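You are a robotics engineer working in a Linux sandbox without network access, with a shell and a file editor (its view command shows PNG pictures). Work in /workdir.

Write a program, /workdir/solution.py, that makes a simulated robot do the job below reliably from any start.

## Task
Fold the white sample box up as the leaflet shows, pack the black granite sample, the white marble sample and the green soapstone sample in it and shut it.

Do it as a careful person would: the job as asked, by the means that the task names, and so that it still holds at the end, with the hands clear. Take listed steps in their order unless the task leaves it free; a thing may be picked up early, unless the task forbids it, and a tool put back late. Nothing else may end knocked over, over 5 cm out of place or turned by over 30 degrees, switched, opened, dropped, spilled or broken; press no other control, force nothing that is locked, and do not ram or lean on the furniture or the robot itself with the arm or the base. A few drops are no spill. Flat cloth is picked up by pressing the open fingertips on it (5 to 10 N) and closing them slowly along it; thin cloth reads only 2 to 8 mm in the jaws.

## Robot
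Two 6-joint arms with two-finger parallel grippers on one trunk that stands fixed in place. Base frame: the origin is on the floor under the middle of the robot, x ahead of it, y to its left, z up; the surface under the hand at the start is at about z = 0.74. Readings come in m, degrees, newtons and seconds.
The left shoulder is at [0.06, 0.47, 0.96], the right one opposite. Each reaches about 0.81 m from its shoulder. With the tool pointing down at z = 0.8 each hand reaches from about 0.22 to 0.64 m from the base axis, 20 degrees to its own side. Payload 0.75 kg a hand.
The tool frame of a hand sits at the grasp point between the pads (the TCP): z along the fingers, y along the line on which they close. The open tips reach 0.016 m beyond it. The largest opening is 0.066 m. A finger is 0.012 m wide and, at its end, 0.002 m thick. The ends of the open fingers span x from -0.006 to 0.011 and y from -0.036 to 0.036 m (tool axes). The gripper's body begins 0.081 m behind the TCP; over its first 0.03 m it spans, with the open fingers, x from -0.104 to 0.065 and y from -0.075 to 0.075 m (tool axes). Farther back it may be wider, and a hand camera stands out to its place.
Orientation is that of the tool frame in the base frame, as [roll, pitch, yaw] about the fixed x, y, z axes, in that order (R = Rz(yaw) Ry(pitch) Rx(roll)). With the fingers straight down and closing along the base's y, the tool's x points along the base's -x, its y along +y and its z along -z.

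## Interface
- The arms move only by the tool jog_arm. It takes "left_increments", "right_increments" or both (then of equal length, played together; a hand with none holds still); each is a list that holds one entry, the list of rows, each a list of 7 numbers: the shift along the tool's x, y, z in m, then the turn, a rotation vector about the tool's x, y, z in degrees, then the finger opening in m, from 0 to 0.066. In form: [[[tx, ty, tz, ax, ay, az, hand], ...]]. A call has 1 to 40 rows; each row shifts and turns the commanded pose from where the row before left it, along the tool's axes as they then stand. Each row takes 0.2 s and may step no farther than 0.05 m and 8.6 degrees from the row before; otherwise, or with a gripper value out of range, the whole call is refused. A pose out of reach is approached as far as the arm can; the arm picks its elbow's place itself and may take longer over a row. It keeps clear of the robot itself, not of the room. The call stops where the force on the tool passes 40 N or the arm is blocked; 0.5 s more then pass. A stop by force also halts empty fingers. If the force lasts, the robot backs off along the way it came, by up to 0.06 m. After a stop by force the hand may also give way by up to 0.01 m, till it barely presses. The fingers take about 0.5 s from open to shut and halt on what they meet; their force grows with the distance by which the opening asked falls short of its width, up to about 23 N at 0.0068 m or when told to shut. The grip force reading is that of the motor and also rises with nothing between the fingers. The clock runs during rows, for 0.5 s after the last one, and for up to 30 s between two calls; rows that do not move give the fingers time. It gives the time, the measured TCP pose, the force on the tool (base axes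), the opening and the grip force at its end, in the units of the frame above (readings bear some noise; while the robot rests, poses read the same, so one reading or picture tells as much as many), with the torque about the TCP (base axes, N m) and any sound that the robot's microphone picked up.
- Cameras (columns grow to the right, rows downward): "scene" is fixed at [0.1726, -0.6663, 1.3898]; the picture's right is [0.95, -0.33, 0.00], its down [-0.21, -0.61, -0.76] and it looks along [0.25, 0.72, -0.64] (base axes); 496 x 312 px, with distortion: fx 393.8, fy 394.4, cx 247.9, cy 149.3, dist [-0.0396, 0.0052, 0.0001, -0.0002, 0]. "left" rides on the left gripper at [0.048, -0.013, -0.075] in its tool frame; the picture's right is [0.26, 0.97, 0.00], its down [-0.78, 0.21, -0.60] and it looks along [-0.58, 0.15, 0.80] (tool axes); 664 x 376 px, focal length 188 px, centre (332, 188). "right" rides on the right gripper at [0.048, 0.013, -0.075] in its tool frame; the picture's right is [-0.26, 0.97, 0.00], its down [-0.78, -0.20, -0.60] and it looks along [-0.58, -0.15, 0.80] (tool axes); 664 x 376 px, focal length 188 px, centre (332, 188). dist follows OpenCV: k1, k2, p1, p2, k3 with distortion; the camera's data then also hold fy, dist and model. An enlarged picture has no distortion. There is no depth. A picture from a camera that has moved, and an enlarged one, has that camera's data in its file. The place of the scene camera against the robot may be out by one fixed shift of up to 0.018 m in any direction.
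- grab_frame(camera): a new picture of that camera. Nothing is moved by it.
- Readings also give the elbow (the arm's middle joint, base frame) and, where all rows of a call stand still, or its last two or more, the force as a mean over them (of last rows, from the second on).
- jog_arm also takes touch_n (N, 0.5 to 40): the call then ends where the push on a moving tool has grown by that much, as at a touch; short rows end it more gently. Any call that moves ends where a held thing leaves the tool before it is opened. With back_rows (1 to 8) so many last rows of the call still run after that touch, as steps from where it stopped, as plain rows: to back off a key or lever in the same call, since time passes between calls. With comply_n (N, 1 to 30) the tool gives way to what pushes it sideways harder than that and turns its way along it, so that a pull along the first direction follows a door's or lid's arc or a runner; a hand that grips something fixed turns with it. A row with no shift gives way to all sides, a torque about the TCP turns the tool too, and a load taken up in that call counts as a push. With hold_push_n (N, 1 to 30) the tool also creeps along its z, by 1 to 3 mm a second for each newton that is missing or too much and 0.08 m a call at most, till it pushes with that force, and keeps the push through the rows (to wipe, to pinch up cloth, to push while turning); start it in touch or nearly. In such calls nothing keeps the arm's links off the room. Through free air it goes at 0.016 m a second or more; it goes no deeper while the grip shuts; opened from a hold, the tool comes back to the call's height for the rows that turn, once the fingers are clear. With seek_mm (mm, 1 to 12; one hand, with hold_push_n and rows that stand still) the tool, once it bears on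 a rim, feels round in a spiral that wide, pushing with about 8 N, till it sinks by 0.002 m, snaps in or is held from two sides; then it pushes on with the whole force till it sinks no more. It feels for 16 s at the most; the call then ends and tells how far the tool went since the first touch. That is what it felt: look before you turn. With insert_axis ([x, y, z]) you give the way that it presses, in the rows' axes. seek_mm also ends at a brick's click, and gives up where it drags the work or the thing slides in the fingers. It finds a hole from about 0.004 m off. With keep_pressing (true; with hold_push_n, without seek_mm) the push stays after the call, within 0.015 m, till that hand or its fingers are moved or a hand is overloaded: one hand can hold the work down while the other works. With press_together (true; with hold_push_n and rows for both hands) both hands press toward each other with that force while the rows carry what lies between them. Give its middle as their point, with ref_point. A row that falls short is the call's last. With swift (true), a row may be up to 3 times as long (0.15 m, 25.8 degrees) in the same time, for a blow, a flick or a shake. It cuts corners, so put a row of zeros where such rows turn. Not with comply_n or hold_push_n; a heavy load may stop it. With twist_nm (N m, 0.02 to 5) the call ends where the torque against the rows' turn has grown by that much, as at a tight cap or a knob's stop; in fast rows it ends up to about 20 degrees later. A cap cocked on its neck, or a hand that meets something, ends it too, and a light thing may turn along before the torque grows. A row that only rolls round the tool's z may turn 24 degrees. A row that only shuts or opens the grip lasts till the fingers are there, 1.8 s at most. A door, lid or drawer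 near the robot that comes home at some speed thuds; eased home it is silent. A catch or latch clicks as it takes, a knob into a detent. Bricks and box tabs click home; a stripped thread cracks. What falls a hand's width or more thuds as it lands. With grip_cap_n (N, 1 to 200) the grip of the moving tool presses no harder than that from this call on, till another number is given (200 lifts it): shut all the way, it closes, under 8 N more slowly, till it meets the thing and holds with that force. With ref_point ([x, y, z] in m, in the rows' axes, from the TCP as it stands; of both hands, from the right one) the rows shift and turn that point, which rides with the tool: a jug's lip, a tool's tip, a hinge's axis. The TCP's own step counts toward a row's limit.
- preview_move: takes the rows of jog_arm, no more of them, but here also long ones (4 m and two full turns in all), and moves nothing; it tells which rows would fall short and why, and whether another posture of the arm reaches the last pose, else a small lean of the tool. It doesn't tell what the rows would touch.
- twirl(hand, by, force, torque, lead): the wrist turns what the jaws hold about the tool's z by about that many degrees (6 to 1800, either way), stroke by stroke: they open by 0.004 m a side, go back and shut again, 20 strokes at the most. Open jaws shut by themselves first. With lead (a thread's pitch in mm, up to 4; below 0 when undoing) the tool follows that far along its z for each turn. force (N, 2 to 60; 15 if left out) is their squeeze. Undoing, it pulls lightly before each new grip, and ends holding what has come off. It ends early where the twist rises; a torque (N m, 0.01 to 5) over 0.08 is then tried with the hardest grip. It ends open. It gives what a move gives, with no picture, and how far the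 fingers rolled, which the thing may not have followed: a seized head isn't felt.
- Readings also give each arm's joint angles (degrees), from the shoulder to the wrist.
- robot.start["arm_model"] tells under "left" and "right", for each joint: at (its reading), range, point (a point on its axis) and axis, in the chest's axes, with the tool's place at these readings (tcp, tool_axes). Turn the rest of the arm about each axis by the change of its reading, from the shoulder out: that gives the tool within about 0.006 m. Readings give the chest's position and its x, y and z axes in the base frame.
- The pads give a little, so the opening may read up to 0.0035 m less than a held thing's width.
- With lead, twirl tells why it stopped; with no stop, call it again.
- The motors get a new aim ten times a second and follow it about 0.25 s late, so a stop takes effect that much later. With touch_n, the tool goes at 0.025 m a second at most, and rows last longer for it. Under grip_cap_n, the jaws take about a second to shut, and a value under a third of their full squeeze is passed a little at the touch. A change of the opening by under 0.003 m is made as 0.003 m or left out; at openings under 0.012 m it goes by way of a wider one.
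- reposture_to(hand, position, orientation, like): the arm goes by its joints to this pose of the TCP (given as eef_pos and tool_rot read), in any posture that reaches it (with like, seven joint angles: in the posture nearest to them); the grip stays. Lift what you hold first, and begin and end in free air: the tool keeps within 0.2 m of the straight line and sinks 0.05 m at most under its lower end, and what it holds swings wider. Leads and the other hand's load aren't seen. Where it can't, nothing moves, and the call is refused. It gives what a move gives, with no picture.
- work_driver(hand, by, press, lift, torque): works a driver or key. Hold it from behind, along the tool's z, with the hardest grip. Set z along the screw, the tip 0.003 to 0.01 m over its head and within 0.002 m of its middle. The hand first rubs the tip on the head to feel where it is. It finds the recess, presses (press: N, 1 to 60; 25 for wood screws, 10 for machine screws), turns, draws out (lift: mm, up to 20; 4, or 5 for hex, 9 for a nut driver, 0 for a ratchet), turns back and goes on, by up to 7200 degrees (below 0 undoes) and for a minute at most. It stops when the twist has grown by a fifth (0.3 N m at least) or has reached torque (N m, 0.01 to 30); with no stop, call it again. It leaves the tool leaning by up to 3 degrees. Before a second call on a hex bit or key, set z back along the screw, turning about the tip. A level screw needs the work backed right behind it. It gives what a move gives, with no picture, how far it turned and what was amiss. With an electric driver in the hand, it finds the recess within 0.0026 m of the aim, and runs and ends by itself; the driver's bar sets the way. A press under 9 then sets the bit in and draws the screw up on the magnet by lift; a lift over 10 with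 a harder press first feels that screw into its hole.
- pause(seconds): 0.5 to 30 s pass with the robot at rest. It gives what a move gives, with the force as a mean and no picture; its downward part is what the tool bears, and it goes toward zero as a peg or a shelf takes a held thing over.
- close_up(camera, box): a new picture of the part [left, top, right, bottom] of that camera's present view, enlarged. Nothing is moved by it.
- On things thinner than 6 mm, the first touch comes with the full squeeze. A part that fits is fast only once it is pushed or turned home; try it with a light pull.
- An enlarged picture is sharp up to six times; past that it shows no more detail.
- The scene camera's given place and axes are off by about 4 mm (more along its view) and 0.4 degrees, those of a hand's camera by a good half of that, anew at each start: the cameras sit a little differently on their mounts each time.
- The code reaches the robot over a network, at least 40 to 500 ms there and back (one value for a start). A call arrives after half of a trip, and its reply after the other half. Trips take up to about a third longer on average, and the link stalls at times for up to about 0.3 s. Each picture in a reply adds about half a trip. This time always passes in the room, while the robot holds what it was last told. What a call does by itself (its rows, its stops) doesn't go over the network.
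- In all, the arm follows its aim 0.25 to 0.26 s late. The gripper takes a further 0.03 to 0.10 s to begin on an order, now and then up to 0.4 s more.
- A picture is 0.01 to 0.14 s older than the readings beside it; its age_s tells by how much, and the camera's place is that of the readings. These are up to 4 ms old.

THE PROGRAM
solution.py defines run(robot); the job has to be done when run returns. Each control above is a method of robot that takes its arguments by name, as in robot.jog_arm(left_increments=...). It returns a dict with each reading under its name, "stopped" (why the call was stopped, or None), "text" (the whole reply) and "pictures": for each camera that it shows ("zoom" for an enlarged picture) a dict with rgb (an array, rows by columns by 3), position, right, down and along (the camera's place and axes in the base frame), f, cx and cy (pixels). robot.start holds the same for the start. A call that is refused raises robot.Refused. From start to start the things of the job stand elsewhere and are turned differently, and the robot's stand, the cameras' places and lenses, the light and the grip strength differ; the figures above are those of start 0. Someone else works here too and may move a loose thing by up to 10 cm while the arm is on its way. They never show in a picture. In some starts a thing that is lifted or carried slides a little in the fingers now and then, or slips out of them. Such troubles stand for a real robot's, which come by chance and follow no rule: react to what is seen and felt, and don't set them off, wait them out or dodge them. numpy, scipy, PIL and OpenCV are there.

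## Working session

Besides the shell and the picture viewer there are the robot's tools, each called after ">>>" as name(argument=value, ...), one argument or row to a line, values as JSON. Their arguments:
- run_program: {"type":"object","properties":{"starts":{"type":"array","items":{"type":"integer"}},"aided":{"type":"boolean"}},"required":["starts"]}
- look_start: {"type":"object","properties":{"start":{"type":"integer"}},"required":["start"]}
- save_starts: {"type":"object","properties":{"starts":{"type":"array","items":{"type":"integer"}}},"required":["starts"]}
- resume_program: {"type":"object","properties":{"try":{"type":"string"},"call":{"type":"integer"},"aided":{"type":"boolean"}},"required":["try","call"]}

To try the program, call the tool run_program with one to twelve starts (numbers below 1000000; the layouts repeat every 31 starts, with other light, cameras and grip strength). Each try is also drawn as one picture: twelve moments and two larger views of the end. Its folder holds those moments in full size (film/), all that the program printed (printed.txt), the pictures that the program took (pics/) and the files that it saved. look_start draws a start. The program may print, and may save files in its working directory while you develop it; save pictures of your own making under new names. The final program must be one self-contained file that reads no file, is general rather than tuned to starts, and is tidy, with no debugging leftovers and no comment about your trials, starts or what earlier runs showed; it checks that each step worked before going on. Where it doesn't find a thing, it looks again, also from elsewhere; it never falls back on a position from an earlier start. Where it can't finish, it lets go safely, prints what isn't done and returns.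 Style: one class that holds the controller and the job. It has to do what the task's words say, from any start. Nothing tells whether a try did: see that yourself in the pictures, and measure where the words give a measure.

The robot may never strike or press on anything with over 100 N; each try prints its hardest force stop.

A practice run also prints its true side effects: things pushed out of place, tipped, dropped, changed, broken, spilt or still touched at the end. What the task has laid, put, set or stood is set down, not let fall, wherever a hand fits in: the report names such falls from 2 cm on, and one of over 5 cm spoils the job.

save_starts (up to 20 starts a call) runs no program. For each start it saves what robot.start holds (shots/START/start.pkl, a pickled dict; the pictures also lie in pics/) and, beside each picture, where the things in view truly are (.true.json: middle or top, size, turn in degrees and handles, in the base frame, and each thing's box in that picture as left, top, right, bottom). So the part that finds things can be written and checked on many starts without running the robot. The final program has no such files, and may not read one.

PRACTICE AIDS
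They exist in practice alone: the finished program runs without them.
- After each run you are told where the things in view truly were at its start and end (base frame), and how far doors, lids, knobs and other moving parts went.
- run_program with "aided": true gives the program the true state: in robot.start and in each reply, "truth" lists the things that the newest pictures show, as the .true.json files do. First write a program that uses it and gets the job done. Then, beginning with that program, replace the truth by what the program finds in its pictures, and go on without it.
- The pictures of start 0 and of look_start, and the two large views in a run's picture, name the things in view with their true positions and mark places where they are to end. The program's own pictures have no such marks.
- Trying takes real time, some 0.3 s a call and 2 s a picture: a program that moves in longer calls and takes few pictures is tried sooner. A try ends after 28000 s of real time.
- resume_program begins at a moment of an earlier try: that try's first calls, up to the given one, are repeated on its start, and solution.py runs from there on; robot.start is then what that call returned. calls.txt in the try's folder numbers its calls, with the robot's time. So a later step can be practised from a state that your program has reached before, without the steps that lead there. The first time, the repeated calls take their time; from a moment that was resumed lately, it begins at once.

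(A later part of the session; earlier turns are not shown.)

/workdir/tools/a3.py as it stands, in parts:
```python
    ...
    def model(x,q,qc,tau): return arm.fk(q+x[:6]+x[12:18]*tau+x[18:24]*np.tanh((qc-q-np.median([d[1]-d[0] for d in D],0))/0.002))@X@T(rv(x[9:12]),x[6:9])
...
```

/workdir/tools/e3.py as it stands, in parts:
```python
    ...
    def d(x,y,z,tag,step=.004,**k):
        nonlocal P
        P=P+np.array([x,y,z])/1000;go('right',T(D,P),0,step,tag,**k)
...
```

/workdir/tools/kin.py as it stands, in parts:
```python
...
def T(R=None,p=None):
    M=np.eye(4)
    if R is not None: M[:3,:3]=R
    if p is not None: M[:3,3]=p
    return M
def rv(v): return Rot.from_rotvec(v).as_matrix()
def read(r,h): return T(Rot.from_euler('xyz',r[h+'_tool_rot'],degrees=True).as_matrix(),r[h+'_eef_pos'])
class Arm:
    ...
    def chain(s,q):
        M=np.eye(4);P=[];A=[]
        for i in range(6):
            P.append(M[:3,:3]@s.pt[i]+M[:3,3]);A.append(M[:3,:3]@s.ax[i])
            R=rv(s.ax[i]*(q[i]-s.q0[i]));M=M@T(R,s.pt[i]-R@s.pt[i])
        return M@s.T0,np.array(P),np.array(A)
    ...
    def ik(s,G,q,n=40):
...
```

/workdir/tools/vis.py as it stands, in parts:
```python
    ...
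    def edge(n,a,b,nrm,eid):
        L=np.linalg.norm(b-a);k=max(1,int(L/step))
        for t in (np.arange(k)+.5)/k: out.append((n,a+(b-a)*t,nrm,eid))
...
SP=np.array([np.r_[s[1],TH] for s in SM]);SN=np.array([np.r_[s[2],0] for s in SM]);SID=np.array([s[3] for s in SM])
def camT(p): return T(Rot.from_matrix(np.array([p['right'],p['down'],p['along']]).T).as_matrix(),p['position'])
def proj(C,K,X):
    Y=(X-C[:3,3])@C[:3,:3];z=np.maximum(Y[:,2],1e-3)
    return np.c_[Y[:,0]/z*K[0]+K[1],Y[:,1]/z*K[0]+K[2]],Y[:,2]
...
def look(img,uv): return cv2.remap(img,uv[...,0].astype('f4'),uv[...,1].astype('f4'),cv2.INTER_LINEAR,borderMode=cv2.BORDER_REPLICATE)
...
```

```bash
cd /workdir
python3 - <<'E'
import sys,pickle;sys.path.insert(0,'/workdir/tools')
from vis import *
np.set_printoptions(precision=2,suppress=True,linewidth=200)
X={'left':T(rv(np.radians([-31.16,-24.0,72.44])),[.0477,-.01265,-.075]),'right':T(rv(np.radians([-25.68,-33.39,100.79])),[.0477,.01265,-.075])}
# lines of the silhouette near the tips, per picture
def line(g,a,b):
    a=np.array(a,float);b=np.array(b,float);d=(b-a)/np.linalg.norm(b-a);n=np.array([d[1],-d[0]]);t=np.linspace(0,1,25);s=np.arange(-12,12.1,.25)
    P=a+(b-a)*t[:,None];pr=look(g,P[:,None]+n*s[None,:,None]);dd=np.log(pr[:,4:]+8)-np.log(pr[:,:-4]+8);dd=pr[:,4:]-pr[:,:-4];k=dd.argmax(1);Q=P+n*s[2:-2][k][:,None]
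    w=np.ones(25)
    for _ in range(8):
        c=np.polyfit(t,(Q-P)@n,1,w=w);e=(Q-P)@n-np.polyval(c,t);w=1/(1+(e/.4)**2)
    return np.cross(np.r_[a+n*c[1],1],np.r_[b+n*(c[0]+c[1]),1]),np.mean(abs(e)<.6)
E=[((200,127),(264,127)),((272,133),(272,143)),((267,156),(235,215)),((398,225),(389,182)),((390,171),(393,164)),((402,163),(460,192))]
for h in ('left','right'):
    O=[]
    for s in range(31):
        p=pickle.load(open(f'shots/{s}/start.pkl','rb'))['pictures'][h]['rgb'].astype('f4').mean(2)
        if h=='right': p=p[:,::-1].copy()
        L=[line(p,*e) for e in E]
        if min(l[1] for l in L)<.7: continue
        o=[]
        for (i,j),y in (((0,1),-33),((1,2),-33),((4,5),33),((3,4),33)):
            u=np.cross(L[i][0],L[j][0]);u=u[:2]/u[2];C=X['left'];d=C[:3,:3]@np.r_[(u-[331.5,187.5])/188,1]
            o.append(np.r_[u,(C[:3,3]+d*(y/1000-C[1,3])/d[1])[[0,2]]*1000])
        O.append(o)
    O=np.array(O);print(h,len(O));print(np.median(O,0));print(O.std(0))
C=X['left']
for x in (-6,0,6,11):
  print(x,proj(C,(188,331.5,187.5),np.array([[x,-33,16],[x,33,16],[x,-33,10],[x,33,10]])/1000)[0].ravel())
E
```

```text
left 29
[[270.51 126.56  11.08  13.86]
 [270.46 145.02   0.63  16.3 ]
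 [394.2  157.83   9.27  17.45]
 [386.21 173.75  -1.09  17.48]]
[[2.93 3.01 3.3  6.46]
 [2.81 3.1  3.88 6.57]
 [2.01 2.44 1.63 2.16]
 [1.84 2.19 1.66 2.22]]
right 28
[[270.45 128.05  10.61  13.64]
 [269.49 146.76   0.13  14.9 ]
 [395.52 159.88   9.18  15.76]
 [387.39 175.49  -1.27  15.45]]
[[4.21 2.55 3.62 8.66]
 [4.21 2.42 4.64 9.5 ]
 [2.52 2.14 1.61 2.89]
 [2.4  2.07 1.91 2.85]]
-6 [269.28 156.11 383.02 181.92 266.16 161.54 385.35 188.01]
0 [270.03 146.01 387.36 173.6  266.83 151.13 389.98 179.51]
6 [270.83 135.18 392.   164.73 267.55 139.9  394.93 170.41]
11 [271.55 125.51 396.1  156.87 268.2  129.86 399.33 162.33]
```

```bash
cd /workdir
python3 - <<'E'
import sys,pickle;sys.path.insert(0,'tools')
from vis import *
np.set_printoptions(precision=2,suppress=True,linewidth=200)
for run,h,sl in (('008_start16','left',slice(0,99)),('008_start16','right',slice(0,99)),('010_start24','right',slice(2,50))):
  st,log=pickle.load(open(f'runs/{run}/log.pkl','rb'))
  arm=Arm(st['arm_model'][h]);D=[]
  for L in log[sl]:
    if L['h']!=h: continue
    r=L['r'];M=read(r,h);q,_=arm.ik(M,np.radians(r[h+'_joint angles'])[J]);qc,_=arm.ik(L['G'],q)
    F,P,A=arm.chain(q);D.append((qc-q,np.cross(A,F[:3,3]-P),A,np.array(r[h+'_wrist_force']),np.array(r[h+'_moment'])))
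  for w in (1e-4,0.03,0.1,0.3,1,3,100):
    AA=[];b=[]
    for dq,Jv,A,F,Mo in D:
        G=np.linalg.pinv(np.c_[Jv,A*w],rcond=1e-9)[:3] if w>1e-3 else np.linalg.pinv(Jv)
        if w>1e-3 and w<50:
            Jf=np.c_[Jv,A*w];G=np.linalg.solve(Jf.T@Jf+np.diag([0,0,0,1,1,1])*1,Jf.T)[:3]
        AA.append(np.c_[G*dq,G]);b.append(F)
    AA=np.vstack(AA);b=np.concatenate(b);x=np.linalg.lstsq(AA,b,rcond=1e-6)[0];print(run,h,w,x[:6],'res %.2f'%(AA@x-b).std())
E
```

```text
008_start16 left 0.0001 [   7.37  -85.4  -541.86  110.5  -495.29  -20.91] res 3.43
008_start16 left 0.03 [ -36.38 -100.02 -537.03  107.72 -511.09  671.66] res 3.40
008_start16 left 0.1 [ -47.52 -107.14 -532.28  116.21 -492.65  804.74] res 3.52
008_start16 left 0.3 [ -45.18 -109.94 -508.46   98.85 -483.96   22.15] res 3.49
008_start16 left 1 [ -85.38 -161.76 -313.79  -87.14 -448.14  -67.82] res 3.35
008_start16 left 3 [ -92.11 -280.4     4.1  1457.89  -60.33  -14.14] res 3.56
008_start16 left 100 [ -63.54 -253.96   17.89  219.38   91.73   44.02] res 3.10
008_start16 right 0.0001 [  -106.62   -110.52   -408.15   -244.63   -437.99 179456.8 ] res 3.10
008_start16 right 0.03 [ -169.9   -121.02  -405.06  -223.7   -434.8  83744.22] res 3.17
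008_start16 right 0.1 [  -93.53  -129.9   -405.12  -345.35  -435.21 -5077.03] res 3.19
008_start16 right 0.3 [ -75.29 -132.2  -384.64 -354.96 -429.25 -892.84] res 3.11
008_start16 right 1 [  -1.94 -184.09 -227.97  -43.37 -386.65 -228.13] res 2.84
008_start16 right 3 [  -4.88 -300.     40.36  560.37 -108.12 -106.64] res 3.77
008_start16 right 100 [   3.32 -275.72   37.16   62.98   64.02    4.39] res 3.47
010_start24 right 0.0001 [ -77.15 -149.55 -471.37 -283.05 -278.19  358.34] res 2.10
010_start24 right 0.03 [ -79.21 -149.24 -465.61 -449.07 -280.74 -173.48] res 2.16
010_start24 right 0.1 [-121.65 -148.83 -458.95  -31.74 -283.83 6210.76] res 2.21
010_start24 right 0.3 [ -75.93 -148.01 -445.02 -124.02 -292.08  -53.86] res 2.17
010_start24 right 1 [ -63.2  -145.24 -322.56 -169.24 -343.52  -45.11] res 1.95
010_start24 right 3 [ -62.44 -176.96 -114.41 -524.46 -125.22  -25.23] res 2.07
010_start24 right 100 [ -77.58 -161.51  -68.93 6817.27 -105.8    12.2 ] res 2.24
```

```bash
mkdir -p /workdir/src; cd /workdir; cat > src/00_head.py <<'E'
"""Folds a roll-end mailer box from its flat blank, packs three stone samples in it and shuts it."""

import cv2
import numpy as np
from scipy.spatial.transform import Rotation

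MM = 0.001
DEG = np.pi / 180
TABLE = 0.74
CARD = 3 * MM
HANDS = ("left", "right")
EX, EY, EZ = np.eye(3)

# The arms: links, joint stiffness (N m / rad) and the half width of each joint's friction band.
MIRROR = {"left": -1.0, "right": 1.0}
UPPER_ARM, UPPER_ARM_BEND, FOREARM, WRIST_TO_TCP = 0.30585, 11.23 * DEG, 0.3, 0.1998
JOINTS = [0, 1, 3, 4, 5, 6]
STIFFNESS = np.array([60.0, 280.0, 230.0, 15.0, 40.0, 10.0])
FRICTION_BAND = np.array([0.3, 0.7, 0.45, 0.2, 0.15, 0.3]) * DEG
OPEN = 0.066
TIP = np.array([5.0, 0.0, 16.0]) * MM
MOUNT = {"left": ([47.7, -12.65, -75.0], [-31.16, -24.0, 72.44]),
         "right": ([47.7, 12.65, -75.0], [-25.68, -33.39, 100.79])}

# The blank in mm, lying flat: x along the box, y toward the lid. R is the side at +x, L the side at -x.
# Each panel: parent, a point of its crease, the crease's axis, its outline and which edges of that are not cut.
PANELS = {
    "base": (None, (0, 0), (1, 0), [(-111.5, -71.5), (111.5, -71.5), (111.5, 71.5), (-111.5, 71.5)], (0, 1, 2, 3)),
    "front": ("base", (0, -71.5), (-1, 0),
              [(-111.5, -71.5), (111.5, -71.5), (113, -76), (113, -116.5), (-113, -116.5), (-113, -76)], (0, 3)),
    "top": ("front", (0, -116.5), (-1, 0),
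            [(-108.6, -116.5), (108.6, -116.5), (108.6, -123.4), (-108.6, -123.4)], (0, 2)),
    "inner": ("top", (0, -123.4), (-1, 0),
              [(-108.6, -123.4), (108.6, -123.4), (106, -166.5), (79, -166.5), (77, -169.5), (46, -169.5),
               (44, -166.5), (-44, -166.5), (-46, -169.5), (-77, -169.5), (-79, -166.5), (-106, -166.5)], (0,)),
    "back": ("base", (0, 71.5), (1, 0), [(-111.5, 71.5), (111.5, 71.5), (111.5, 116.6), (-111.5, 116.6)], (0, 2)),
    "lid": ("back", (0, 116.6), (1, 0),
            [(-107.3, 116.6), (107.3, 116.6), (107.3, 249.8), (-107.3, 249.8)], (0, 1, 2, 3)),
    "flap": ("lid", (0, 249.8), (1, 0), [(-102.3, 249.8), (102.3, 249.8), (90.8, 286.3), (-90.8, 286.3)], (0,)),
}
for _end, _s in (("R", 1), ("L", -1)):
    for _name, _parent, _pivot, _axis, _outline, _uncut in (
            ("side", "base", (111.5, 0), (0, -_s),
             [(111.5, 68.2), (111.5, -68.2), (156.6, -68.2), (156.6, 68.2)], (0, 1, 3)),
            ("front ear", "side" + _end, (135, -68.2), (-1, 0),
             [(114.9, -68.2), (154.8, -68.2), (154.8, -105.5), (144.8, -126), (114.9, -126)], (0,)),
            ("back ear", "side" + _end, (135, 68.2), (1, 0),
             [(114.9, 68.2), (154.8, 68.2), (154.8, 100.5), (145, 119.5), (114.9, 119.5)], (0,)),
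            ("wing", "lid", (107.3, 183), (0, -_s),
             [(107.3, 242.7), (107.3, 122.5), (114.5, 124), (120.3, 128), (127, 135), (135, 147), (143.7, 163),
              (143.7, 228)], (0,))):
        PANELS[_name + _end] = (_parent, (_s * _pivot[0], _pivot[1]), _axis,
                                [(_s * x, y) for x, y in _outline], _uncut)
NAMES = list(PANELS)
SLOT = (43.5, 80.0, -67.7, -62.7)

# Where the estimated quantities lie in the state vector.
ARM_AT = {"left": 0, "right": 15}     # six joint offsets, camera shift, camera turn, shift of the stand
SCENE_AT, SHAKE_AT, BOX_AT, FOLD_AT = 30, 36, 42, 45
STATE_SIZE = FOLD_AT + len(NAMES)


def turn(vector):
    """The rotation matrix of a rotation vector."""
    return cv2.Rodrigues(np.array(vector, float))[0]


def turn_vector(matrix):
    return Rotation.from_matrix(matrix).as_rotvec()


def frame(axes=np.eye(3), origin=(0, 0, 0)):
    pose = np.eye(4)
    pose[:3, :3], pose[:3, 3] = axes, origin
    return pose


def carry(pose, points):
    """Points given in a frame, in that frame's parent."""
    return np.asarray(points) @ pose[:3, :3].T + pose[:3, 3]


def unit(vector):
    return np.asarray(vector, float) / (np.linalg.norm(vector, axis=-1, keepdims=True) + 1e-12)


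def between(a, b, share):
    """The pose a share of the way from a to b."""
    return frame(a[:3, :3] @ turn(share * turn_vector(a[:3, :3].T @ b[:3, :3])),
                 a[:3, 3] + share * (b[:3, 3] - a[:3, 3]))


def sample(image, pixels):
    return cv2.remap(image, pixels[..., 0].astype("f4"), pixels[..., 1].astype("f4"), cv2.INTER_LINEAR,
                     borderMode=cv2.BORDER_REPLICATE)


class Job:
    """The controller of both arms, the estimate of the box, and the steps of the job."""

    def __init__(self, robot):
        self.robot = robot
        start = robot.start
        self.shoulder = {h: np.array(start["arm_model"][h]["point"][1]) + start["chest position"] for h in HANDS}
        self.limits = np.array(start["arm_model"]["left"]["range"])[JOINTS] * DEG
        self.state = np.zeros(STATE_SIZE)
        arm = [1.5 * DEG] * 6 + [3 * MM] * 3 + [0.3 * DEG] * 3 + [1 * MM] * 3
        self.cov = np.diag(np.square(2 * arm + [10 * MM] * 3 + [0.4 * DEG] * 3 + [0] * (STATE_SIZE - SHAKE_AT)))
        self.joints, self.reply = {}, None
        self.note(start)
        self.command = {h: self.read_pose(start, h) for h in HANDS}
        self.gap = {h: OPEN for h in HANDS}
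        self.heading = {h: np.zeros(6) for h in HANDS}
        self.goal = {h: self.joints[h].copy() for h in HANDS}
        self.load = {h: np.zeros(6) for h in HANDS}
        self.band = {h: np.c_[np.zeros(6), FRICTION_BAND] for h in HANDS}
        self.band_cov = {h: np.array([np.diag([(0.4 * DEG) ** 2, (0.4 * w) ** 2]) for w in FRICTION_BAND])
                         for h in HANDS}
        self.seen_at = {h: self.joints[h].copy() for h in HANDS}
        self.edges = self.model_edges()

E
cat > src/10_arm.py <<'E'
    # ---------------------------------------------------------------- the arms

    def chain(self, hand, q):
        """The tool's pose at these joint angles, with a point on each joint's axis and the axis."""
        s = MIRROR[hand]
        waist = turn(EZ * s * q[0])
        fore = waist @ turn(EY * (q[1] + q[2] - np.pi / 2))
        rolled = fore @ turn(EX * s * q[3])
        last = rolled @ turn(EY * q[4]) @ turn(EX * s * q[5])
        shoulder = self.shoulder[hand]
        elbow = shoulder + UPPER_ARM * (waist @ turn(EY * (q[1] + UPPER_ARM_BEND)))[:, 2]
        wrist = elbow + FOREARM * fore[:, 0]
        pose = frame(np.c_[-last[:, 2], last[:, 1], last[:, 0]], wrist + WRIST_TO_TCP * last[:, 0])
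        return (pose, np.array([shoulder, shoulder, elbow, wrist, wrist, wrist]),
                np.array([s * EZ, waist[:, 1], waist[:, 1], s * fore[:, 0], rolled[:, 1], s * last[:, 0]]))

    def solve(self, hand, poses):
        """The joint angles of one or many tool poses, and by how much they keep inside the joints' ranges."""
        s = MIRROR[hand]
        wrist = poses[..., :3, 3] - WRIST_TO_TCP * poses[..., :3, 2] - self.shoulder[hand]
        azimuth = np.arctan2(wrist[..., 1], wrist[..., 0])
        out, up = np.hypot(wrist[..., 0], wrist[..., 1]), wrist[..., 2]
        span = np.hypot(out, up)
        rise = np.arctan2(up, out)
        at_shoulder = np.arccos(np.clip((span ** 2 + UPPER_ARM ** 2 - FOREARM ** 2) / (2 * span * UPPER_ARM), -1, 1))
        at_wrist = np.arccos(np.clip((span ** 2 + FOREARM ** 2 - UPPER_ARM ** 2) / (2 * span * FOREARM), -1, 1))
        lean, dip = np.pi / 2 - rise - at_shoulder - UPPER_ARM_BEND, at_wrist - rise
        ca, sa, cd, sd = np.cos(azimuth), np.sin(azimuth), np.cos(dip), np.sin(dip)
        fore = np.stack([np.stack([ca * cd, sa * cd, -sd], -1), np.stack([-sa, ca, 0 * ca], -1),
                         np.stack([ca * sd, sa * sd, cd], -1)], -2)
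        m = fore @ poses[..., :3, :3]
        q = np.stack([s * azimuth, lean, dip - lean + np.pi / 2, s * np.arctan2(m[..., 1, 2], -m[..., 2, 2]),
                      np.arccos(np.clip(m[..., 0, 2], -1, 1)), s * np.arctan2(m[..., 0, 1], -m[..., 0, 0])], -1)
        room = np.minimum(q - self.limits[:, 0], self.limits[:, 1] - q).min(-1)
        return q, np.minimum(room, np.minimum(at_shoulder + at_wrist - 12 * DEG, q[..., 4] - 12 * DEG))

    @staticmethod
    def read_pose(reply, hand):
        return frame(Rotation.from_euler("xyz", reply[hand + "_tool_rot"], degrees=True).as_matrix(),
                     reply[hand + "_eef_pos"])

    def note(self, reply):
        self.reply = reply
        for hand in HANDS:
            self.joints[hand] = self.solve(hand, self.read_pose(reply, hand))[0]

    def true_chain(self, hand, q=None):
        """As chain, for the joint readings q, corrected by what the pictures have shown."""
        own = self.state[ARM_AT[hand]:]
        pose, points, axes = self.chain(hand, (self.joints[hand] if q is None else q) + own[:6])
        pose[:3, 3] += own[12:15]
        return pose, points + own[12:15], axes

    def tool(self, hand):
        return self.true_chain(hand)[0]

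    def readings_for(self, hand, poses):
        """The joint readings at which the tool truly has these poses, and the room left in the joints."""
        own = self.state[ARM_AT[hand]:]
        shifted = np.array(poses)
        shifted[..., :3, 3] -= own[12:15]
        q, room = self.solve(hand, shifted)
        return q - own[:6], room

    def force(self, hand):
        return np.array(self.reply[hand + "_wrist_force"])

    def opening(self, hand):
        return self.reply[hand + "_finger_gap"]

    def waypoints(self, hand, poses, step, push=None):
        """Joint goals and joint loads, one per row, along true poses; the last rows are short, so as not to overshoot."""
        here = self.true_chain(hand, self.goal[hand])[0]
        path = []
        for pose in poses:
            swing = np.linalg.norm(turn_vector(here[:3, :3].T @ pose[:3, :3]))
            length = max(np.linalg.norm(pose[:3, 3] - here[:3, 3]), swing * min(0.22, step / (2.5 * DEG)))
            count = int(np.ceil(max(length / step, swing / (6.5 * DEG), 1e-3)))
            shares = list(np.arange(1, count + 1) / count)
            if pose is poses[-1] and length / count > 6 * MM:
                shares[-1:] = [1 - 0.4 / count, 1 - 0.1 / count, 1]
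            path += [between(here, pose, share) for share in shares]
            here = pose
        q, room = self.readings_for(hand, np.array(path))
        if room.min() < 0 or np.abs(np.diff(np.vstack([self.goal[hand], q]), axis=0)).max() > 60 * DEG:
            raise RuntimeError(f"the {hand} hand cannot reach along its way")
        loads = np.zeros_like(q)
        if push is not None:
            for k, angles in enumerate(q):
                pose, points, axes = self.chain(hand, angles)
                loads[k] = np.cross(axes, carry(pose, TIP) - points) @ push / STIFFNESS
        return list(zip(q, loads))

    def rows_for(self, hand, points, gap):
        """Rows that lead each joint by its friction band and load, so that it arrives at its goal."""
        rows, last = [], np.where(self.load[hand] == 0, self.joints[hand], self.goal[hand])
        for q, load in points:
            moved = np.abs(q - last) > 0.04 * DEG
            self.heading[hand] = np.where(moved, np.sign(q - last), self.heading[hand])
            last = np.where(moved, q, last)
            lead = self.band[hand][:, 0] + self.heading[hand] * self.band[hand][:, 1]
            wanted = np.clip(q + lead + load, self.limits[:, 0] + DEG, self.limits[:, 1] - DEG)
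            pose, before = self.chain(hand, wanted)[0], self.command[hand]
            count = int(np.ceil(max(np.linalg.norm(pose[:3, 3] - before[:3, 3]) / 0.048, 1e-3,
                                    np.linalg.norm(turn_vector(before[:3, :3].T @ pose[:3, :3])) / (8.4 * DEG))))
            for k in range(count):
                after = between(before, pose, (k + 1) / count)
                step = np.linalg.inv(self.command[hand]) @ after
                rows.append([*map(float, step[:3, 3]), *map(float, turn_vector(step[:3, :3]) / DEG), float(gap)])
                self.command[hand] = after
            self.goal[hand], self.load[hand] = q, load
        return rows

    def play(self, rows, **options):
        """Sends rows for one or both hands. Tells whether all were played; if not, starts afresh from the readings."""
        length = max(len(r) for r in rows.values())
        rows = {h: r + [[0.0] * 6 + r[-1][6:]] * (length - len(r)) for h, r in rows.items()}
        for first in range(0, length, 40):
            reply = self.robot.jog_arm(**{h + "_increments": [r[first:first + 40]] for h, r in rows.items()},
                                       **options)
            self.note(reply)
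            if reply["stopped"] or "out of reach" in reply["text"]:
                for hand in rows:
                    self.command[hand], self.goal[hand] = self.read_pose(reply, hand), self.joints[hand].copy()
                    self.load[hand] = np.zeros(6)
                return False
        return True

    def learn_friction(self, hand, before):
        """After a move through free air: how far each moving joint came to rest behind its command."""
        trail = self.solve(hand, self.command[hand])[0] - self.joints[hand]
        travel = self.joints[hand] - before
        for j in range(6):
            cov = self.band_cov[hand][j]
            cov[0, 0] += (0.004 * np.linalg.norm(travel[1:5])) ** 2 + (0.03 * DEG) ** 2
            if travel[j] * self.heading[hand][j] > 0.15 * DEG:
                row = np.array([1.0, self.heading[hand][j]])
                gain = cov @ row / (row @ cov @ row + (0.15 * DEG) ** 2)
                self.band[hand][j] += gain * np.clip(trail[j] - row @ self.band[hand][j], -DEG, DEG)
                self.band[hand][j, 1] = max(self.band[hand][j, 1], 0.0)
                cov -= np.outer(gain, row @ cov)

    def move(self, hand, poses, step=0.03, gap=None, push=None, free=False, **options):
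        """Takes the tool along true poses. push is a force for the tips to exert; free says that nothing is touched."""
        return self.move_both({hand: poses}, step, {hand: gap}, {hand: push}, free, **options)

    def move_both(self, paths, step=0.03, gaps=None, pushes=None, free=False, **options):
        rows, before = {}, dict(self.joints)
        points = {h: self.waypoints(h, list(np.reshape(p, (-1, 4, 4))), step, (pushes or {}).get(h))
                  for h, p in paths.items()}
        for hand in paths:
            if (gaps or {}).get(hand) is not None:
                self.gap[hand] = gaps[hand]
            rows[hand] = self.rows_for(hand, points[hand], self.gap[hand])
        done = self.play(rows, **options)
        if done and free:
            for hand in paths:
                self.learn_friction(hand, before[hand])
        return done

    def miss(self, hand, pose):
        """From where the tips would be in this pose to where they are."""
        return carry(self.tool(hand), TIP) - carry(pose, TIP)

    def settle(self, hand, pose, within=1 * MM):
        """Brings the tips exactly to a pose in free air."""
        for _ in range(3):
            if np.linalg.norm(self.miss(hand, pose)) < within:
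                break
            self.move(hand, pose, 0.006, free=True)

    def set_gap(self, hand, gap, **options):
        self.gap[hand] = gap
        return self.play({hand: [[0.0] * 6 + [float(gap)]]}, **options)

E
cat > src/20_see.py <<'E'
    # ---------------------------------------------------------------- the model of the box

    @staticmethod
    def model_edges(spacing=4 * MM):
        """Points on the blank's cut edges: panel number, place, outward direction, and whether wood lies beyond."""
        found = []

        def add(name, a, b, outward, wide):
            count = max(1, int(np.linalg.norm(b - a) / spacing))
            for share in (np.arange(count) + 0.5) / count:
                found.append((NAMES.index(name), *(a + share * (b - a)), 0, *outward, 0, wide))

        for name, (_, _, _, outline, uncut) in PANELS.items():
            corners = np.array(outline) * MM
            following = np.roll(corners, -1, 0)
            sense = np.sign(np.sum(corners[:, 0] * following[:, 1] - corners[:, 1] * following[:, 0]))
            for k, (a, b) in enumerate(zip(corners, following)):
                if k not in uncut:
                    along = unit(b - a)
                    slit = name in ("front", "back") or ("ear" in name and k == 4)
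                    add(name, a, b, sense * np.array([along[1], -along[0]]), not slit)
        for s in (1, -1):
            for y, outward in ((SLOT[2], 1), (SLOT[3], -1)):
                add("base", np.array([s * SLOT[0], y]) * MM, np.array([s * SLOT[1], y]) * MM, (0, outward), False)
        found = np.array(found)
        return found[:, 0].astype(int), found[:, 1:4], found[:, 4:7], found[:, 7] > 0

    def box(self):
        """The frame of the box: the middle of its base, on the table."""
        x, y, yaw = self.state[BOX_AT:BOX_AT + 3]
        return frame(turn(EZ * yaw), (x, y, TABLE))

    def fold(self, name):
        return self.state[FOLD_AT + NAMES.index(name)] / DEG

    def panel_poses(self, folds=None):
        """For each panel, the pose that takes the flat blank's coordinates to the room. folds overrides angles."""
        poses = {}
        for name, (parent, pivot, axis, _, _) in PANELS.items():
            if parent is None:
                poses[name] = self.box()
            else:
                angle = (folds or {}).get(name, self.fold(name))
                axes, pivot = turn(np.r_[axis, 0] * angle * DEG), np.r_[np.array(pivot) * MM, CARD / 2]
                poses[name] = poses[parent] @ frame(axes, pivot - axes @ pivot)
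        return poses

    def doubt(self, index, spread, value=None):
        """Forgets what is known of one estimated quantity."""
        self.cov[index], self.cov[:, index] = 0, 0
        self.cov[index, index] = spread ** 2
        if value is not None:
            self.state[index] = value

    def doubt_box(self, shift, yaw):
        for k, spread in enumerate((shift, shift, yaw)):
            self.cov[BOX_AT + k, BOX_AT + k] += spread ** 2

    def expect(self, name, angle, spread):
        self.doubt(FOLD_AT + NAMES.index(name), spread * DEG, angle * DEG)

    # ---------------------------------------------------------------- the cameras

    def take(self, camera):
        """A picture, with the channels that the searches use."""
        return self.prepare(camera, self.robot.grab_frame(camera=camera)["pictures"][camera])

    def prepare(self, camera, picture):
        rgb = cv2.GaussianBlur(picture["rgb"].astype("f4"), (0, 0), 0.7)
        bright = np.percentile(rgb.max(2), 90)
        dark = cv2.morphologyEx((rgb.max(2) < 0.3 * bright).astype("u1"), cv2.MORPH_OPEN, np.ones((7, 7), "u1"))
        view = dict(picture, camera=camera, smooth=rgb, blue=rgb[..., 2] / bright, grey=rgb.mean(2) / bright,
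                    warmth=(rgb[..., 0] - rgb[..., 2]) / (rgb[..., 0] + rgb[..., 2] + 10),
                    masked=cv2.dilate(dark, np.ones((7, 7), "u1")))
        if camera in HANDS:
            view["joints"], view["gap"] = self.joints[camera].copy(), self.opening(camera)
        return view

    def mount(self, hand):
        own = self.state[ARM_AT[hand]:]
        shift, axes = MOUNT[hand]
        return frame(turn(np.array(axes) * DEG) @ turn(own[9:12]), np.array(shift) * MM + own[6:9])

    def camera(self, view):
        """The camera's pose, and its twist (velocity at the origin, rate of turn) for each estimated quantity."""
        twists = np.zeros((STATE_SIZE, 6))

        def spin(index, axes, point):
            twists[index:index + len(axes)] = np.c_[np.cross(point, axes), axes]

        if view["camera"] == "scene":
            own = self.state[SCENE_AT:]
            axes = Rotation.from_matrix(np.c_[view["right"], view["down"], view["along"]]).as_matrix()
            pose = frame(turn(own[3:6]) @ axes, view["position"] + own[:3])
            twists[SCENE_AT:SCENE_AT + 3, :3] = np.eye(3)
            spin(SCENE_AT + 3, np.eye(3), pose[:3, 3])
            return pose, twists
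        hand, shake = view["camera"], self.state[SHAKE_AT:SHAKE_AT + 6]
        at = ARM_AT[hand]
        tool, points, axes = self.true_chain(hand, view["joints"])
        tool = frame(turn(shake[3:]) @ tool[:3, :3], tool[:3, 3] + shake[:3])
        pose = tool @ self.mount(hand)
        spin(at, axes, points)
        twists[at + 6:at + 9, :3] = tool[:3, :3].T
        spin(at + 9, pose[:3, :3].T, pose[:3, 3])
        twists[at + 12:at + 15, :3] = twists[SHAKE_AT:SHAKE_AT + 3, :3] = np.eye(3)
        spin(SHAKE_AT + 3, np.eye(3), tool[:3, 3])
        return pose, twists

    @staticmethod
    def project(view, pose, points):
        """Pixels and depths of points."""
        local = (np.asarray(points) - pose[:3, 3]) @ pose[:3, :3]
        flat = local[..., :2] / np.maximum(local[..., 2:], 1e-3)
        if view.get("dist") is not None:
            square = np.minimum(np.sum(flat ** 2, -1, keepdims=True), 2.0)
            flat = flat * (1 + view["dist"][0] * square + view["dist"][1] * square ** 2)
        return flat * (view["f"], view.get("fy", view["f"])) + (view["cx"] - 0.5, view["cy"] - 0.5), local[..., 2]

    def across(self, view, pose, points, along, outward):
        """Pixels of edge points, the edge's outward normal in the picture, and how a shift in the room moves it."""
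        pixels, depth = self.project(view, pose, points)
        slope = np.stack([self.project(view, pose, points + 1e-4 * e)[0] - pixels for e in np.eye(3)], -1) / 1e-4
        tangent = unit(np.einsum("nij,nj->ni", slope, along))
        normal = np.c_[tangent[:, 1], -tangent[:, 0]]
        normal *= np.sign(np.einsum("ni,nij,nj->n", normal, slope, outward))[:, None]
        size = np.array(view["grey"].shape[::-1])
        inside = (depth > 0.02) & (pixels > 3).all(1) & (pixels < size - 4).all(1)
        return pixels, normal, np.einsum("ni,nij->nj", normal, slope), inside

    def hidden(self, eye, points, poses):
        """Which points lie behind a panel, as seen from the eye."""
        behind = np.zeros(len(points), bool)
        for name, pose in poses.items():
            back = np.linalg.inv(pose)
            start, ends = carry(back, eye) - EZ * CARD / 2, carry(back, points) - EZ * CARD / 2
            crossing = (start[2] * ends[:, 2] < 0) & (np.abs(ends[:, 2]) > 0.6 * CARD)
            hit = start[:2] + (ends[crossing, :2] - start[:2]) * (start[2] / (start[2] - ends[crossing, 2:]))
            behind[crossing] |= self.outside_by(name, hit) < 2 * MM
        return behind

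    @staticmethod
    def outside_by(name, points):
        """How far points in a panel's plane lie outside its convex outline; below zero inside."""
        corners = cv2.convexHull(np.array(PANELS[name][3], "f4"))[:, 0] * MM
        along = unit(np.roll(corners, -1, 0) - corners)
        normals = np.c_[along[:, 1], -along[:, 0]]
        return (points @ normals.T - np.sum(corners * normals, 1)).max(-1)

    def box_points(self, view, folds=None, visible_only=True):
        """The cut edges on the faces that the camera sees: pixels, normals, derivatives by the state, and which show."""
        owner, flat, outward, _ = self.edges
        pose, twists = self.camera(view)
        poses = self.panel_poses(folds)
        stack = np.array([poses[name] for name in NAMES])
        axes, origin = stack[owner, :3, :3], stack[owner, :3, 3]
        points = np.einsum("nij,nj->ni", axes, flat + EZ * CARD / 2) + origin
        facing = np.sum(unit(pose[:3, 3] - points) * axes[:, :, 2], 1)
        points += axes[:, :, 2] * np.sign(facing)[:, None] * CARD / 2
        outward = np.einsum("nij,nj->ni", axes, outward)
        pixels, normal, slope, shows = self.across(view, pose, points, np.cross(outward, axes[:, :, 2]), outward)
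        shows &= np.abs(facing) > 0.12
        if visible_only:
            shows[shows] = ~self.hidden(pose[:3, 3], points[shows], poses)
        wrench = np.c_[slope, np.cross(points, slope)]
        jacobian = -wrench @ twists.T
        jacobian[:, BOX_AT:BOX_AT + 2] = slope[:, :2]
        jacobian[:, BOX_AT + 2] = wrench @ np.r_[np.cross(poses["base"][:3, 3], EZ), EZ]
        moves = np.eye(len(NAMES), dtype=bool)
        for k, name in enumerate(NAMES[1:], 1):
            parent, pivot, axis = PANELS[name][:3]
            moves[k] |= moves[NAMES.index(parent)]
            axis, pivot = poses[name][:3, :3] @ np.r_[axis, 0], carry(poses[name], np.r_[np.array(pivot) * MM, CARD / 2])
            jacobian[:, FOLD_AT + k] = wrench @ np.r_[np.cross(pivot, axis), axis]
        jacobian[:, FOLD_AT:] *= moves[owner]
        return pixels, normal, jacobian, shows

    def finger_points(self, view):
        """As box_points, for the outline of the two open fingertips in their own hand's picture."""
        hand = view["camera"]
        points, along, outward = [], [], []
        for s in (1, -1):
            near, far = np.array([10.2, s * 500 * view["gap"], 16]), np.array([-0.6, s * 500 * view["gap"], 16])
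            for a, b, out in ((near, far, EZ), (far, far + FAR_EDGE * (1, s, 1), -EX),
                              (near + (0, s * NEAR_THICK, 0), near + NEAR_EDGE * (1, s, 1), EX + s * EY)):
                for share in np.linspace(0.2, 0.8, 6):
                    points.append((a + share * (b - a)) * MM)
                    along.append(unit(b - a))
                    outward.append(out)
        points, pose = np.array(points), self.mount(hand)
        pixels, normal, slope, shows = self.across(view, pose, points, np.array(along), np.array(outward, float))
        jacobian = np.zeros((len(points), STATE_SIZE))
        at = ARM_AT[hand]
        jacobian[:, at + 6:at + 9] = -slope
        jacobian[:, at + 9:at + 12] = -np.cross(points - pose[:3, 3], slope) @ pose[:3, :3]
        return pixels, normal, jacobian, shows

    @staticmethod
    def strongest_step(image, mask, pixels, normal, reach, width, least):
        """Along each normal, where the image falls most steeply within reach: offsets, and which are clear."""
        pitch = 1.0 if reach.max() > 8 else 0.5
        offsets = np.arange(-np.ceil(reach.max()) - 3, np.ceil(reach.max()) + 3.01, pitch)
        grid = pixels[:, None] + normal[:, None] * offsets[None, :, None]
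        drop = sample(image, grid - normal[:, None] * width / 2) - sample(image, grid + normal[:, None] * width / 2)
        if mask is not None:
            drop *= sample(mask, grid) == 0
        peak = np.zeros_like(drop)
        peak[:, 1:-1] = drop[:, 1:-1] * ((drop[:, 1:-1] >= drop[:, :-2]) & (drop[:, 1:-1] >= drop[:, 2:]))
        peak *= np.abs(offsets) <= reach[:, None]
        best = np.clip((peak * np.exp(-0.5 * (offsets / reach[:, None]) ** 2)).argmax(1), 1, len(offsets) - 2)
        a, b, c = (drop[np.arange(len(best)), best + k] for k in (-1, 0, 1))
        clear = (peak[np.arange(len(best)), best] > least) & (a > 0) & (c > 0)
        return offsets[best] + pitch * np.clip(0.5 * (a - c) / (a - 2 * b + c - 1e-9), -1, 1), clear

    def adjust(self, view, model, measure, limits):
        """Fits the estimate to the edges of a picture, from coarse to fine. Returns which show and which fit."""
        prior, cov = self.state.copy(), self.cov
        fitting = shows = None
        gain = np.zeros_like(cov)
        for limit in limits:
            pixels, normal, jacobian, shows = model(view)
            reach = np.clip(2.5 + 3 * np.sqrt(np.sum(jacobian @ cov * jacobian, 1)), 0, limit)
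            fitting = np.zeros(len(shows), bool)
            if not shows.any():
                break
            used = np.flatnonzero(shows)
            offset, clear = measure(view, used, pixels[used], normal[used], reach[used])
            used, offset = used[clear], offset[clear]
            jacobian, scale = jacobian[used], np.maximum(reach[used] / 4, 0.7)
            target = offset + jacobian @ (self.state - prior)
            error = offset / 2
            for _ in range(5):
                weight = 1 / (1 + (error / scale) ** 2) / np.maximum(scale, 1.0) ** 2
                information = jacobian.T @ (jacobian * weight[:, None])
                gain = np.linalg.solve(np.eye(STATE_SIZE) + cov @ information, cov)
                change = gain @ (jacobian.T @ (weight * target))
                error = target - jacobian @ change
            self.state = prior + change
            fitting[used] = np.abs(error) < 1.2
        if fitting.any():
            self.cov = (gain + gain.T) / 2
        return shows, fitting

    def measure_card(self, view, used, pixels, normal, reach):
        fine = self.strongest_step(view["blue"], view["masked"], pixels, normal, np.minimum(reach, 8), 1.0, 0.035)
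        if reach.max() <= 8:
            return fine
        offset, clear = self.strongest_step(-view["warmth"], view["masked"], pixels, normal, reach, 4.0, 0.08)
        return np.where(reach > 8, offset, fine[0]), np.where(reach > 8, clear & self.edges[3][used], fine[1])

    def measure_fingers(self, view, _, pixels, normal, reach):
        return self.strongest_step(-view["grey"], None, pixels, normal, reach, 1.0, 0.08)

    def observe(self, view):
        """Corrects the arm, the box and its folds by one picture. Returns which edge points show and which fit."""
        hand = view["camera"]
        for k in range(6):
            self.doubt(SHAKE_AT + k, 0.4 * MM if k < 3 else 0.12 * DEG, 0.0)
        if hand in HANDS:
            travel = np.linalg.norm((view["joints"] - self.seen_at[hand]) * (1, 1, 1, 1, 1, 0.3))
            joints = np.arange(6) + ARM_AT[hand]
            self.cov[joints, joints] += (0.1 * DEG) ** 2 * min(travel, 1.5)
            self.seen_at[hand] = view["joints"]
        shows, fitting = self.adjust(view, self.box_points, self.measure_card, (40, 28, 18, 12, 8, 5, 3, 3))
        shows[shows] = sample(view["masked"], self.box_points(view, visible_only=False)[0][None, shows])[0] == 0
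        return shows, fitting

E
cat > /tmp/fe.py <<'E'
import sys,pickle;sys.path.insert(0,'/workdir/tools')
from vis import *
np.set_printoptions(precision=2,suppress=True,linewidth=200)
C=T(rv(np.radians([-31.16,-24.0,72.44])),[.0477,-.01265,-.075])
def line(g,a,b):
    a=np.array(a,float);b=np.array(b,float);d=(b-a)/np.linalg.norm(b-a);n=np.array([d[1],-d[0]]);t=np.linspace(0,1,25);s=np.arange(-12,12.1,.25)
    P=a+(b-a)*t[:,None];pr=look(g,P[:,None]+n*s[None,:,None]);dd=pr[:,4:]-pr[:,:-4];k=dd.argmax(1);Q=P+n*s[2:-2][k][:,None]
    w=np.ones(25)
    for _ in range(8):
        c=np.polyfit(t,(Q-P)@n,1,w=w);e=(Q-P)@n-np.polyval(c,t);w=1/(1+(e/.4)**2)
    return a+n*c[1],b+n*(c[0]+c[1]),np.mean(abs(e)<.6)
E=[((220,127),(264,127)),((272,133),(272,143)),((267,156),(250,187)),((394,205),(389,182)),((390,171),(393,164)),((402,163),(435,180))]
O=[]
for h in ('left','right'):
    for s in range(31):
        p=pickle.load(open(f'/workdir/shots/{s}/start.pkl','rb'))['pictures'][h]['rgb'].astype('f4').mean(2)
        if h=='right': p=p[:,::-1].copy()
        L=[line(p,*e) for e in E]
        if min(l[2] for l in L)>.8: O.append([l[:2] for l in L])
O=np.array(O);print(O.shape)
from scipy.optimize import least_squares
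def res(x):
    xn,xf,fy,fx,ny,nx,nt,y0=x[:8];o=[]
    for k,ob in enumerate(O):
        m=x[8+6*k:14+6*k];Ck=C@T(rv(m[3:]*.004),m[:3]*.0022)
        for s,(i0,i1,i2) in ((-1,(1,2,0)),(1,(4,3,5))):
            n=np.array([xn,s*y0,16]);f=np.array([xf,s*y0,16])
            for i,a,b in ((i0,n,f),(i1,f,f+[fx,s*fy,-25]),(i2,n+[0,s*nt,0],n+[nx,s*ny,-25])):
                u=proj(Ck,(188,331.5,187.5),np.array([a,b])/1000)[0];d=(u[1]-u[0])/np.linalg.norm(u[1]-u[0]);o+=list((ob[i]-u[0])@[d[1],-d[0]]/.3)
        o+=list(m)
    return np.r_[o,(y0-33)/.05]
r=least_squares(res,np.r_[10,-.5,1,-8,11,8,1.3,33,np.zeros(6*len(O))],loss='soft_l1',max_nfev=15);print(r.x[:8],np.median(abs(r.fun)));m=r.x[8:].reshape(-1,6);print(m.mean(0)*2.2,m.std(0)*2.2)
E
python3 /tmp/fe.py
```

```text
(49, 6, 2, 2)
[ 9.   -0.61  2.39 -8.83 12.6   5.28  2.53 32.97] 0.3302113760928328
[ 0.15 -0.06 -0.03  0.05  0.07 -0.45] [1.32 1.25 2.51 0.27 0.24 0.55]
```

```bash
cd /workdir; python3 - <<'E'
s=open('src/20_see.py').read()
s=s.replace("np.array([10.2, s * 500","np.array([9.0, s * 500")
s=s.replace("""(far, far + FAR_EDGE * (1, s, 1), -EX),
                              (near + (0, s * NEAR_THICK, 0), near + NEAR_EDGE * (1, s, 1), EX + s * EY)):""","""(far, far + (-8.8, s * 2.4, -25), -EX),
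                              (near + (0, s * 2.5, 0), near + (5.3, s * 12.6, -25), EX + s * EY)):""")
open('src/20_see.py','w').write(s)
s=open('src/00_head.py').read()
s=s.replace("TIP = np.array([5.0,","TIP = np.array([4.5,")
open('src/00_head.py','w').write(s)
E
cat > tools/dev.py <<'E'


import pickle
np.set_printoptions(precision=1, suppress=True, linewidth=200)
SHORT = {"front": "front wall", "top": "wall top", "inner": "inner wall", "back": "back wall", "lid": "lid", "flap": "lid flap"}
for _e, _w in (("R", "right"), ("L", "left")):
    SHORT.update({"side" + _e: _w + " side", "front ear" + _e: _w + " front ear", "back ear" + _e: _w + " back ear", "wing" + _e: _w + " lid wing"})


class Spy:
    def __init__(s, robot):
        s.r, s.start, s.Refused, s.n, s.truth = robot, robot.start, robot.Refused, 0, {}
        s.keep(robot.start)
    def keep(s, r):
        s.fresh = set()
        for t in r.get("truth") or []:
            s.truth[t["name"]] = t; s.fresh.add(t["name"])
        if "t" in r: s.t = r["t"]
    def __getattr__(s, name):
        def call(**k):
            r = getattr(s.r, name)(**k); s.n += 1; s.keep(r)
            extra = [l for l in r["text"].split("\n") if l != "taken" and not l.startswith(("left_", "right_", "chest", "t:", "left joints", "right joints"))]
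            if extra: print("   !!", s.n, " | ".join(extra)[:250])
            return r
        return call


class Dev(Job):
    def __init__(s, robot):
        s.views = []
        super().__init__(Spy(robot))
    def true_folds(s):
        return {n: s.robot.truth["white sample box " + w]["now"] for n, w in SHORT.items() if "white sample box " + w in s.robot.fresh}
    def true_box(s):
        b = s.robot.truth.get("white sample box")
        return b and (b["centre"], b["yaw"], b["tilt"])
    def box_from_truth(s):
        c, yaw, _ = s.true_box()
        s.doubt(BOX_AT, .002, c[0]); s.doubt(BOX_AT + 1, .002, c[1]); s.doubt(BOX_AT + 2, .6 * DEG, yaw * DEG)
    def take(s, camera):
        v = super().take(camera)
        s.views.append(dict(n=s.robot.n, view={k: v[k] for k in v if k not in ("smooth", "blue", "grey", "warmth", "masked")}, state=s.state.copy(), cov=s.cov.copy(), truth=s.true_folds(), box=s.true_box(), joints=dict(s.joints), gaps={h: s.opening(h) for h in HANDS}))
        return v
    def say(s, tag, h=None):
        o = f"{s.robot.n} t{s.robot.t:.0f} {tag}"
        if h:
            back = np.linalg.inv(s.box()); want = s.true_chain(h, s.goal[h])[0]
            o += f" tip {carry(back @ s.tool(h), TIP) / MM} miss {back[:3, :3] @ s.miss(h, want) / MM} F {(back[:3, :3] @ s.force(h)).round()} g {s.opening(h) / MM:.1f}"
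        print(o, {k: v for k, v in s.true_folds().items() if abs(v) > .5}, s.true_box() if s.true_box() != getattr(s, "lastbox", 0) else "")
        s.lastbox = s.true_box()
    def dump(s):
        keep = {k: v for k, v in s.__dict__.items() if k not in ("robot", "views", "reply")}
        pickle.dump(dict(start={k: v for k, v in s.robot.start.items()}, views=s.views, keep=keep), open("log.pkl", "wb"))


def run(robot):
    job = Exp(robot)
    try:
        job.go()
    finally:
        job.dump()
E
cat > src/30_plan.py <<'E'
    # ---------------------------------------------------------------- poses of the tool

    def place(self, point, down, closing, local=TIP):
        """The tool's pose with its point local at a point of the box's frame (mm), along and closing as given there."""
        z = unit(down)
        y = unit(closing - z * (z @ closing))
        axes = np.c_[np.cross(y, z), y, z]
        return self.box() @ frame(axes, np.array(point) * MM - axes @ local)

E
cat > tools/x1.py <<'E'


class Exp(Dev):
    def look(s, h, pose=None):
        if pose is not None: s.move(h, pose, free=True)
        v = s.take(h)
        if s.opening(h) > .06:
            a, b = s.adjust(v, s.finger_points, s.measure_fingers, (14, 8, 4, 3)); print("  fingers", a.sum(), b.sum(), s.state[ARM_AT[h] + 6:][:3] / MM)
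        a, b = s.observe(v)
        print(s.robot.n, "look", h, a.sum(), b.sum(), s.state[BOX_AT:BOX_AT + 3] / (MM, MM, DEG), s.state[ARM_AT[h]:][:6] / DEG, "shake", s.state[SHAKE_AT:][:3] / MM)
    def go(s):
        s.box_from_truth()
        D = np.diag([-1., 1, -1])
        s.move("right", frame(D, [.35, -.25, .95]), free=True)
        for p, d, c in (((90, -30, 130), (0, 0, -1), -EY), ((130, -40, 80), (-.2, .1, -1), EX)):
            s.look("left", s.place(p, d, c))
        s.move("left", frame(D, [.35, .3, .95]), free=True)
        for p, d, c in (((90, 130, 130), (-.1, -.2, -1), -EY), ((30, 60, 70), (-.1, -.4, -1), -EX)):
            s.look("right", s.place(p, d, c))
        P = lambda z: s.place((30, 60, z), (-.1, -.4, -1), -EX)
        s.move("right", P(15), .01, gap=0, free=True); s.say("above", "right")
        s.move("right", P(3), .004, push=-15 * EZ); s.say("hold", "right")
        b = 20 * DEG
        def Q(x, z, b=b): return s.place((x, -10, z), (-np.sin(b), 0, -np.cos(b)), EX, TIP + EY * OPEN / 2)
        s.look("left", Q(166, 30))
        s.move("left", Q(166, 5), .005, free=True); s.settle("left", Q(166, 5)); s.say("pre", "left")
        s.take("scene"); s.take("left")
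        s.move("left", Q(166, 0), .003, push=-3 * EZ); s.say("down", "left")
        inward = s.box()[:3, :3] @ -EX
        s.move("left", Q(156.6, 0), .003, push=-2 * EZ + 2 * inward); s.say("edge", "left")
        s.move("left", Q(156.6, .5), .003, push=4 * inward); s.say("edge", "left")
        s.take("left")
        for a in (5, 10, 20, 30, 45, 60, 75, 90):
            r = 45 if a < 40 else 40
            c, sn = np.cos(a * DEG), np.sin(a * DEG)
            s.move("left", Q(111.5 + r * c + 1.5 * sn * (a > 40), 1 + r * sn), .003, push=(4 if a < 40 else 1) * inward); s.say(f"a{a}", "left")
            if a in (20, 45, 90): s.take("left")
        s.move("left", Q(165, 30), .006); s.say("off", "left"); s.take("left"); s.take("scene")
        s.note(s.robot.pause(seconds=3)); s.say("later", "left")
E
cat > tools/b.sh <<'E'
#!/bin/sh
cd /workdir; cat src/*.py tools/dev.py tools/$1.py > solution.py; python3 -m py_compile solution.py
E
chmod +x tools/b.sh; tools/b.sh x1
cat > tools/fake.py <<'E'
"""A kinematic stand-in for dry runs: finds crashes and reach errors without the simulator."""
import sys,pickle,json,runpy,numpy as np
from scipy.spatial.transform import Rotation as R
class Fake:
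    Refused=RuntimeError
    def __init__(s,n):
        s.start=pickle.load(open(f'/workdir/shots/{n}/start.pkl','rb'));T={}
        for c in ['scene','left','right']:
            for t in json.load(open(f'/workdir/shots/{n}/pics/000_{c}.true.json'))['things']: T[t['name']]=t
        s.start['truth']=list(T.values());s.r=dict(s.start);s.r['text']=''
    def jog_arm(s,**k):
        s.r=dict(s.r)
        for h in ('left','right'):
            if h+'_increments' in k:
                p=np.array(s.r[h+'_eef_pos']);q=R.from_euler('xyz',s.r[h+'_tool_rot'],degrees=True)
                for w in k[h+'_increments'][0]:
                    p=p+q.apply(w[:3]);q=q*R.from_rotvec(w[3:6],degrees=True);s.r[h+'_finger_gap']=w[6]
                s.r[h+'_eef_pos']=list(p);s.r[h+'_tool_rot']=list(q.as_euler('xyz',degrees=True));n=len(k[h+'_increments'][0])
        s.r['t']+=.7+.2*n
        return s.r
    def pause(s,**k): return s.r
    def grab_frame(s,camera):
        p=dict(s.start['pictures'][camera]);p['rgb']=p['rgb']*0+128
        return dict(text='',pictures={camera:p},stopped=None)
    def close_up(s,camera,box): return dict(text='',pictures={'zoom':s.grab_frame(camera)['pictures'][camera]},stopped=None)
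if __name__=='__main__':
    import os;os.chdir('/tmp');runpy.run_path('/workdir/solution.py')['run'](Fake(int(sys.argv[1])))
E
python3 tools/fake.py 29 2>&1 | tail -12
```

```text
30 t42 a60 tip [ 98.  -11.7  48.7] miss [-3.8 -1.7  1.8] F [0. 0. 1.] g 66.0 {} 
   !! 31 
31 t44 a75 tip [ 88.8 -12.1  51.5] miss [-3.5 -2.1  0.6] F [0. 0. 1.] g 66.0 {} 
   !! 32 
32 t45 a90 tip [ 78.4 -12.2  52.9] miss [-3.5 -2.2  0.6] F [0. 0. 1.] g 66.0 {} 
   !! 33 
   !! 34 
34 t48 off tip [134.4  -9.5  42. ] miss [0.4 0.5 0.7] F [0. 0. 1.] g 66.0 {} 
   !! 35 
   !! 36 
   !! 37 
37 t48 later tip [134.4  -9.5  42. ] miss [0.4 0.5 0.7] F [0. 0. 1.] g 66.0 {} 
```

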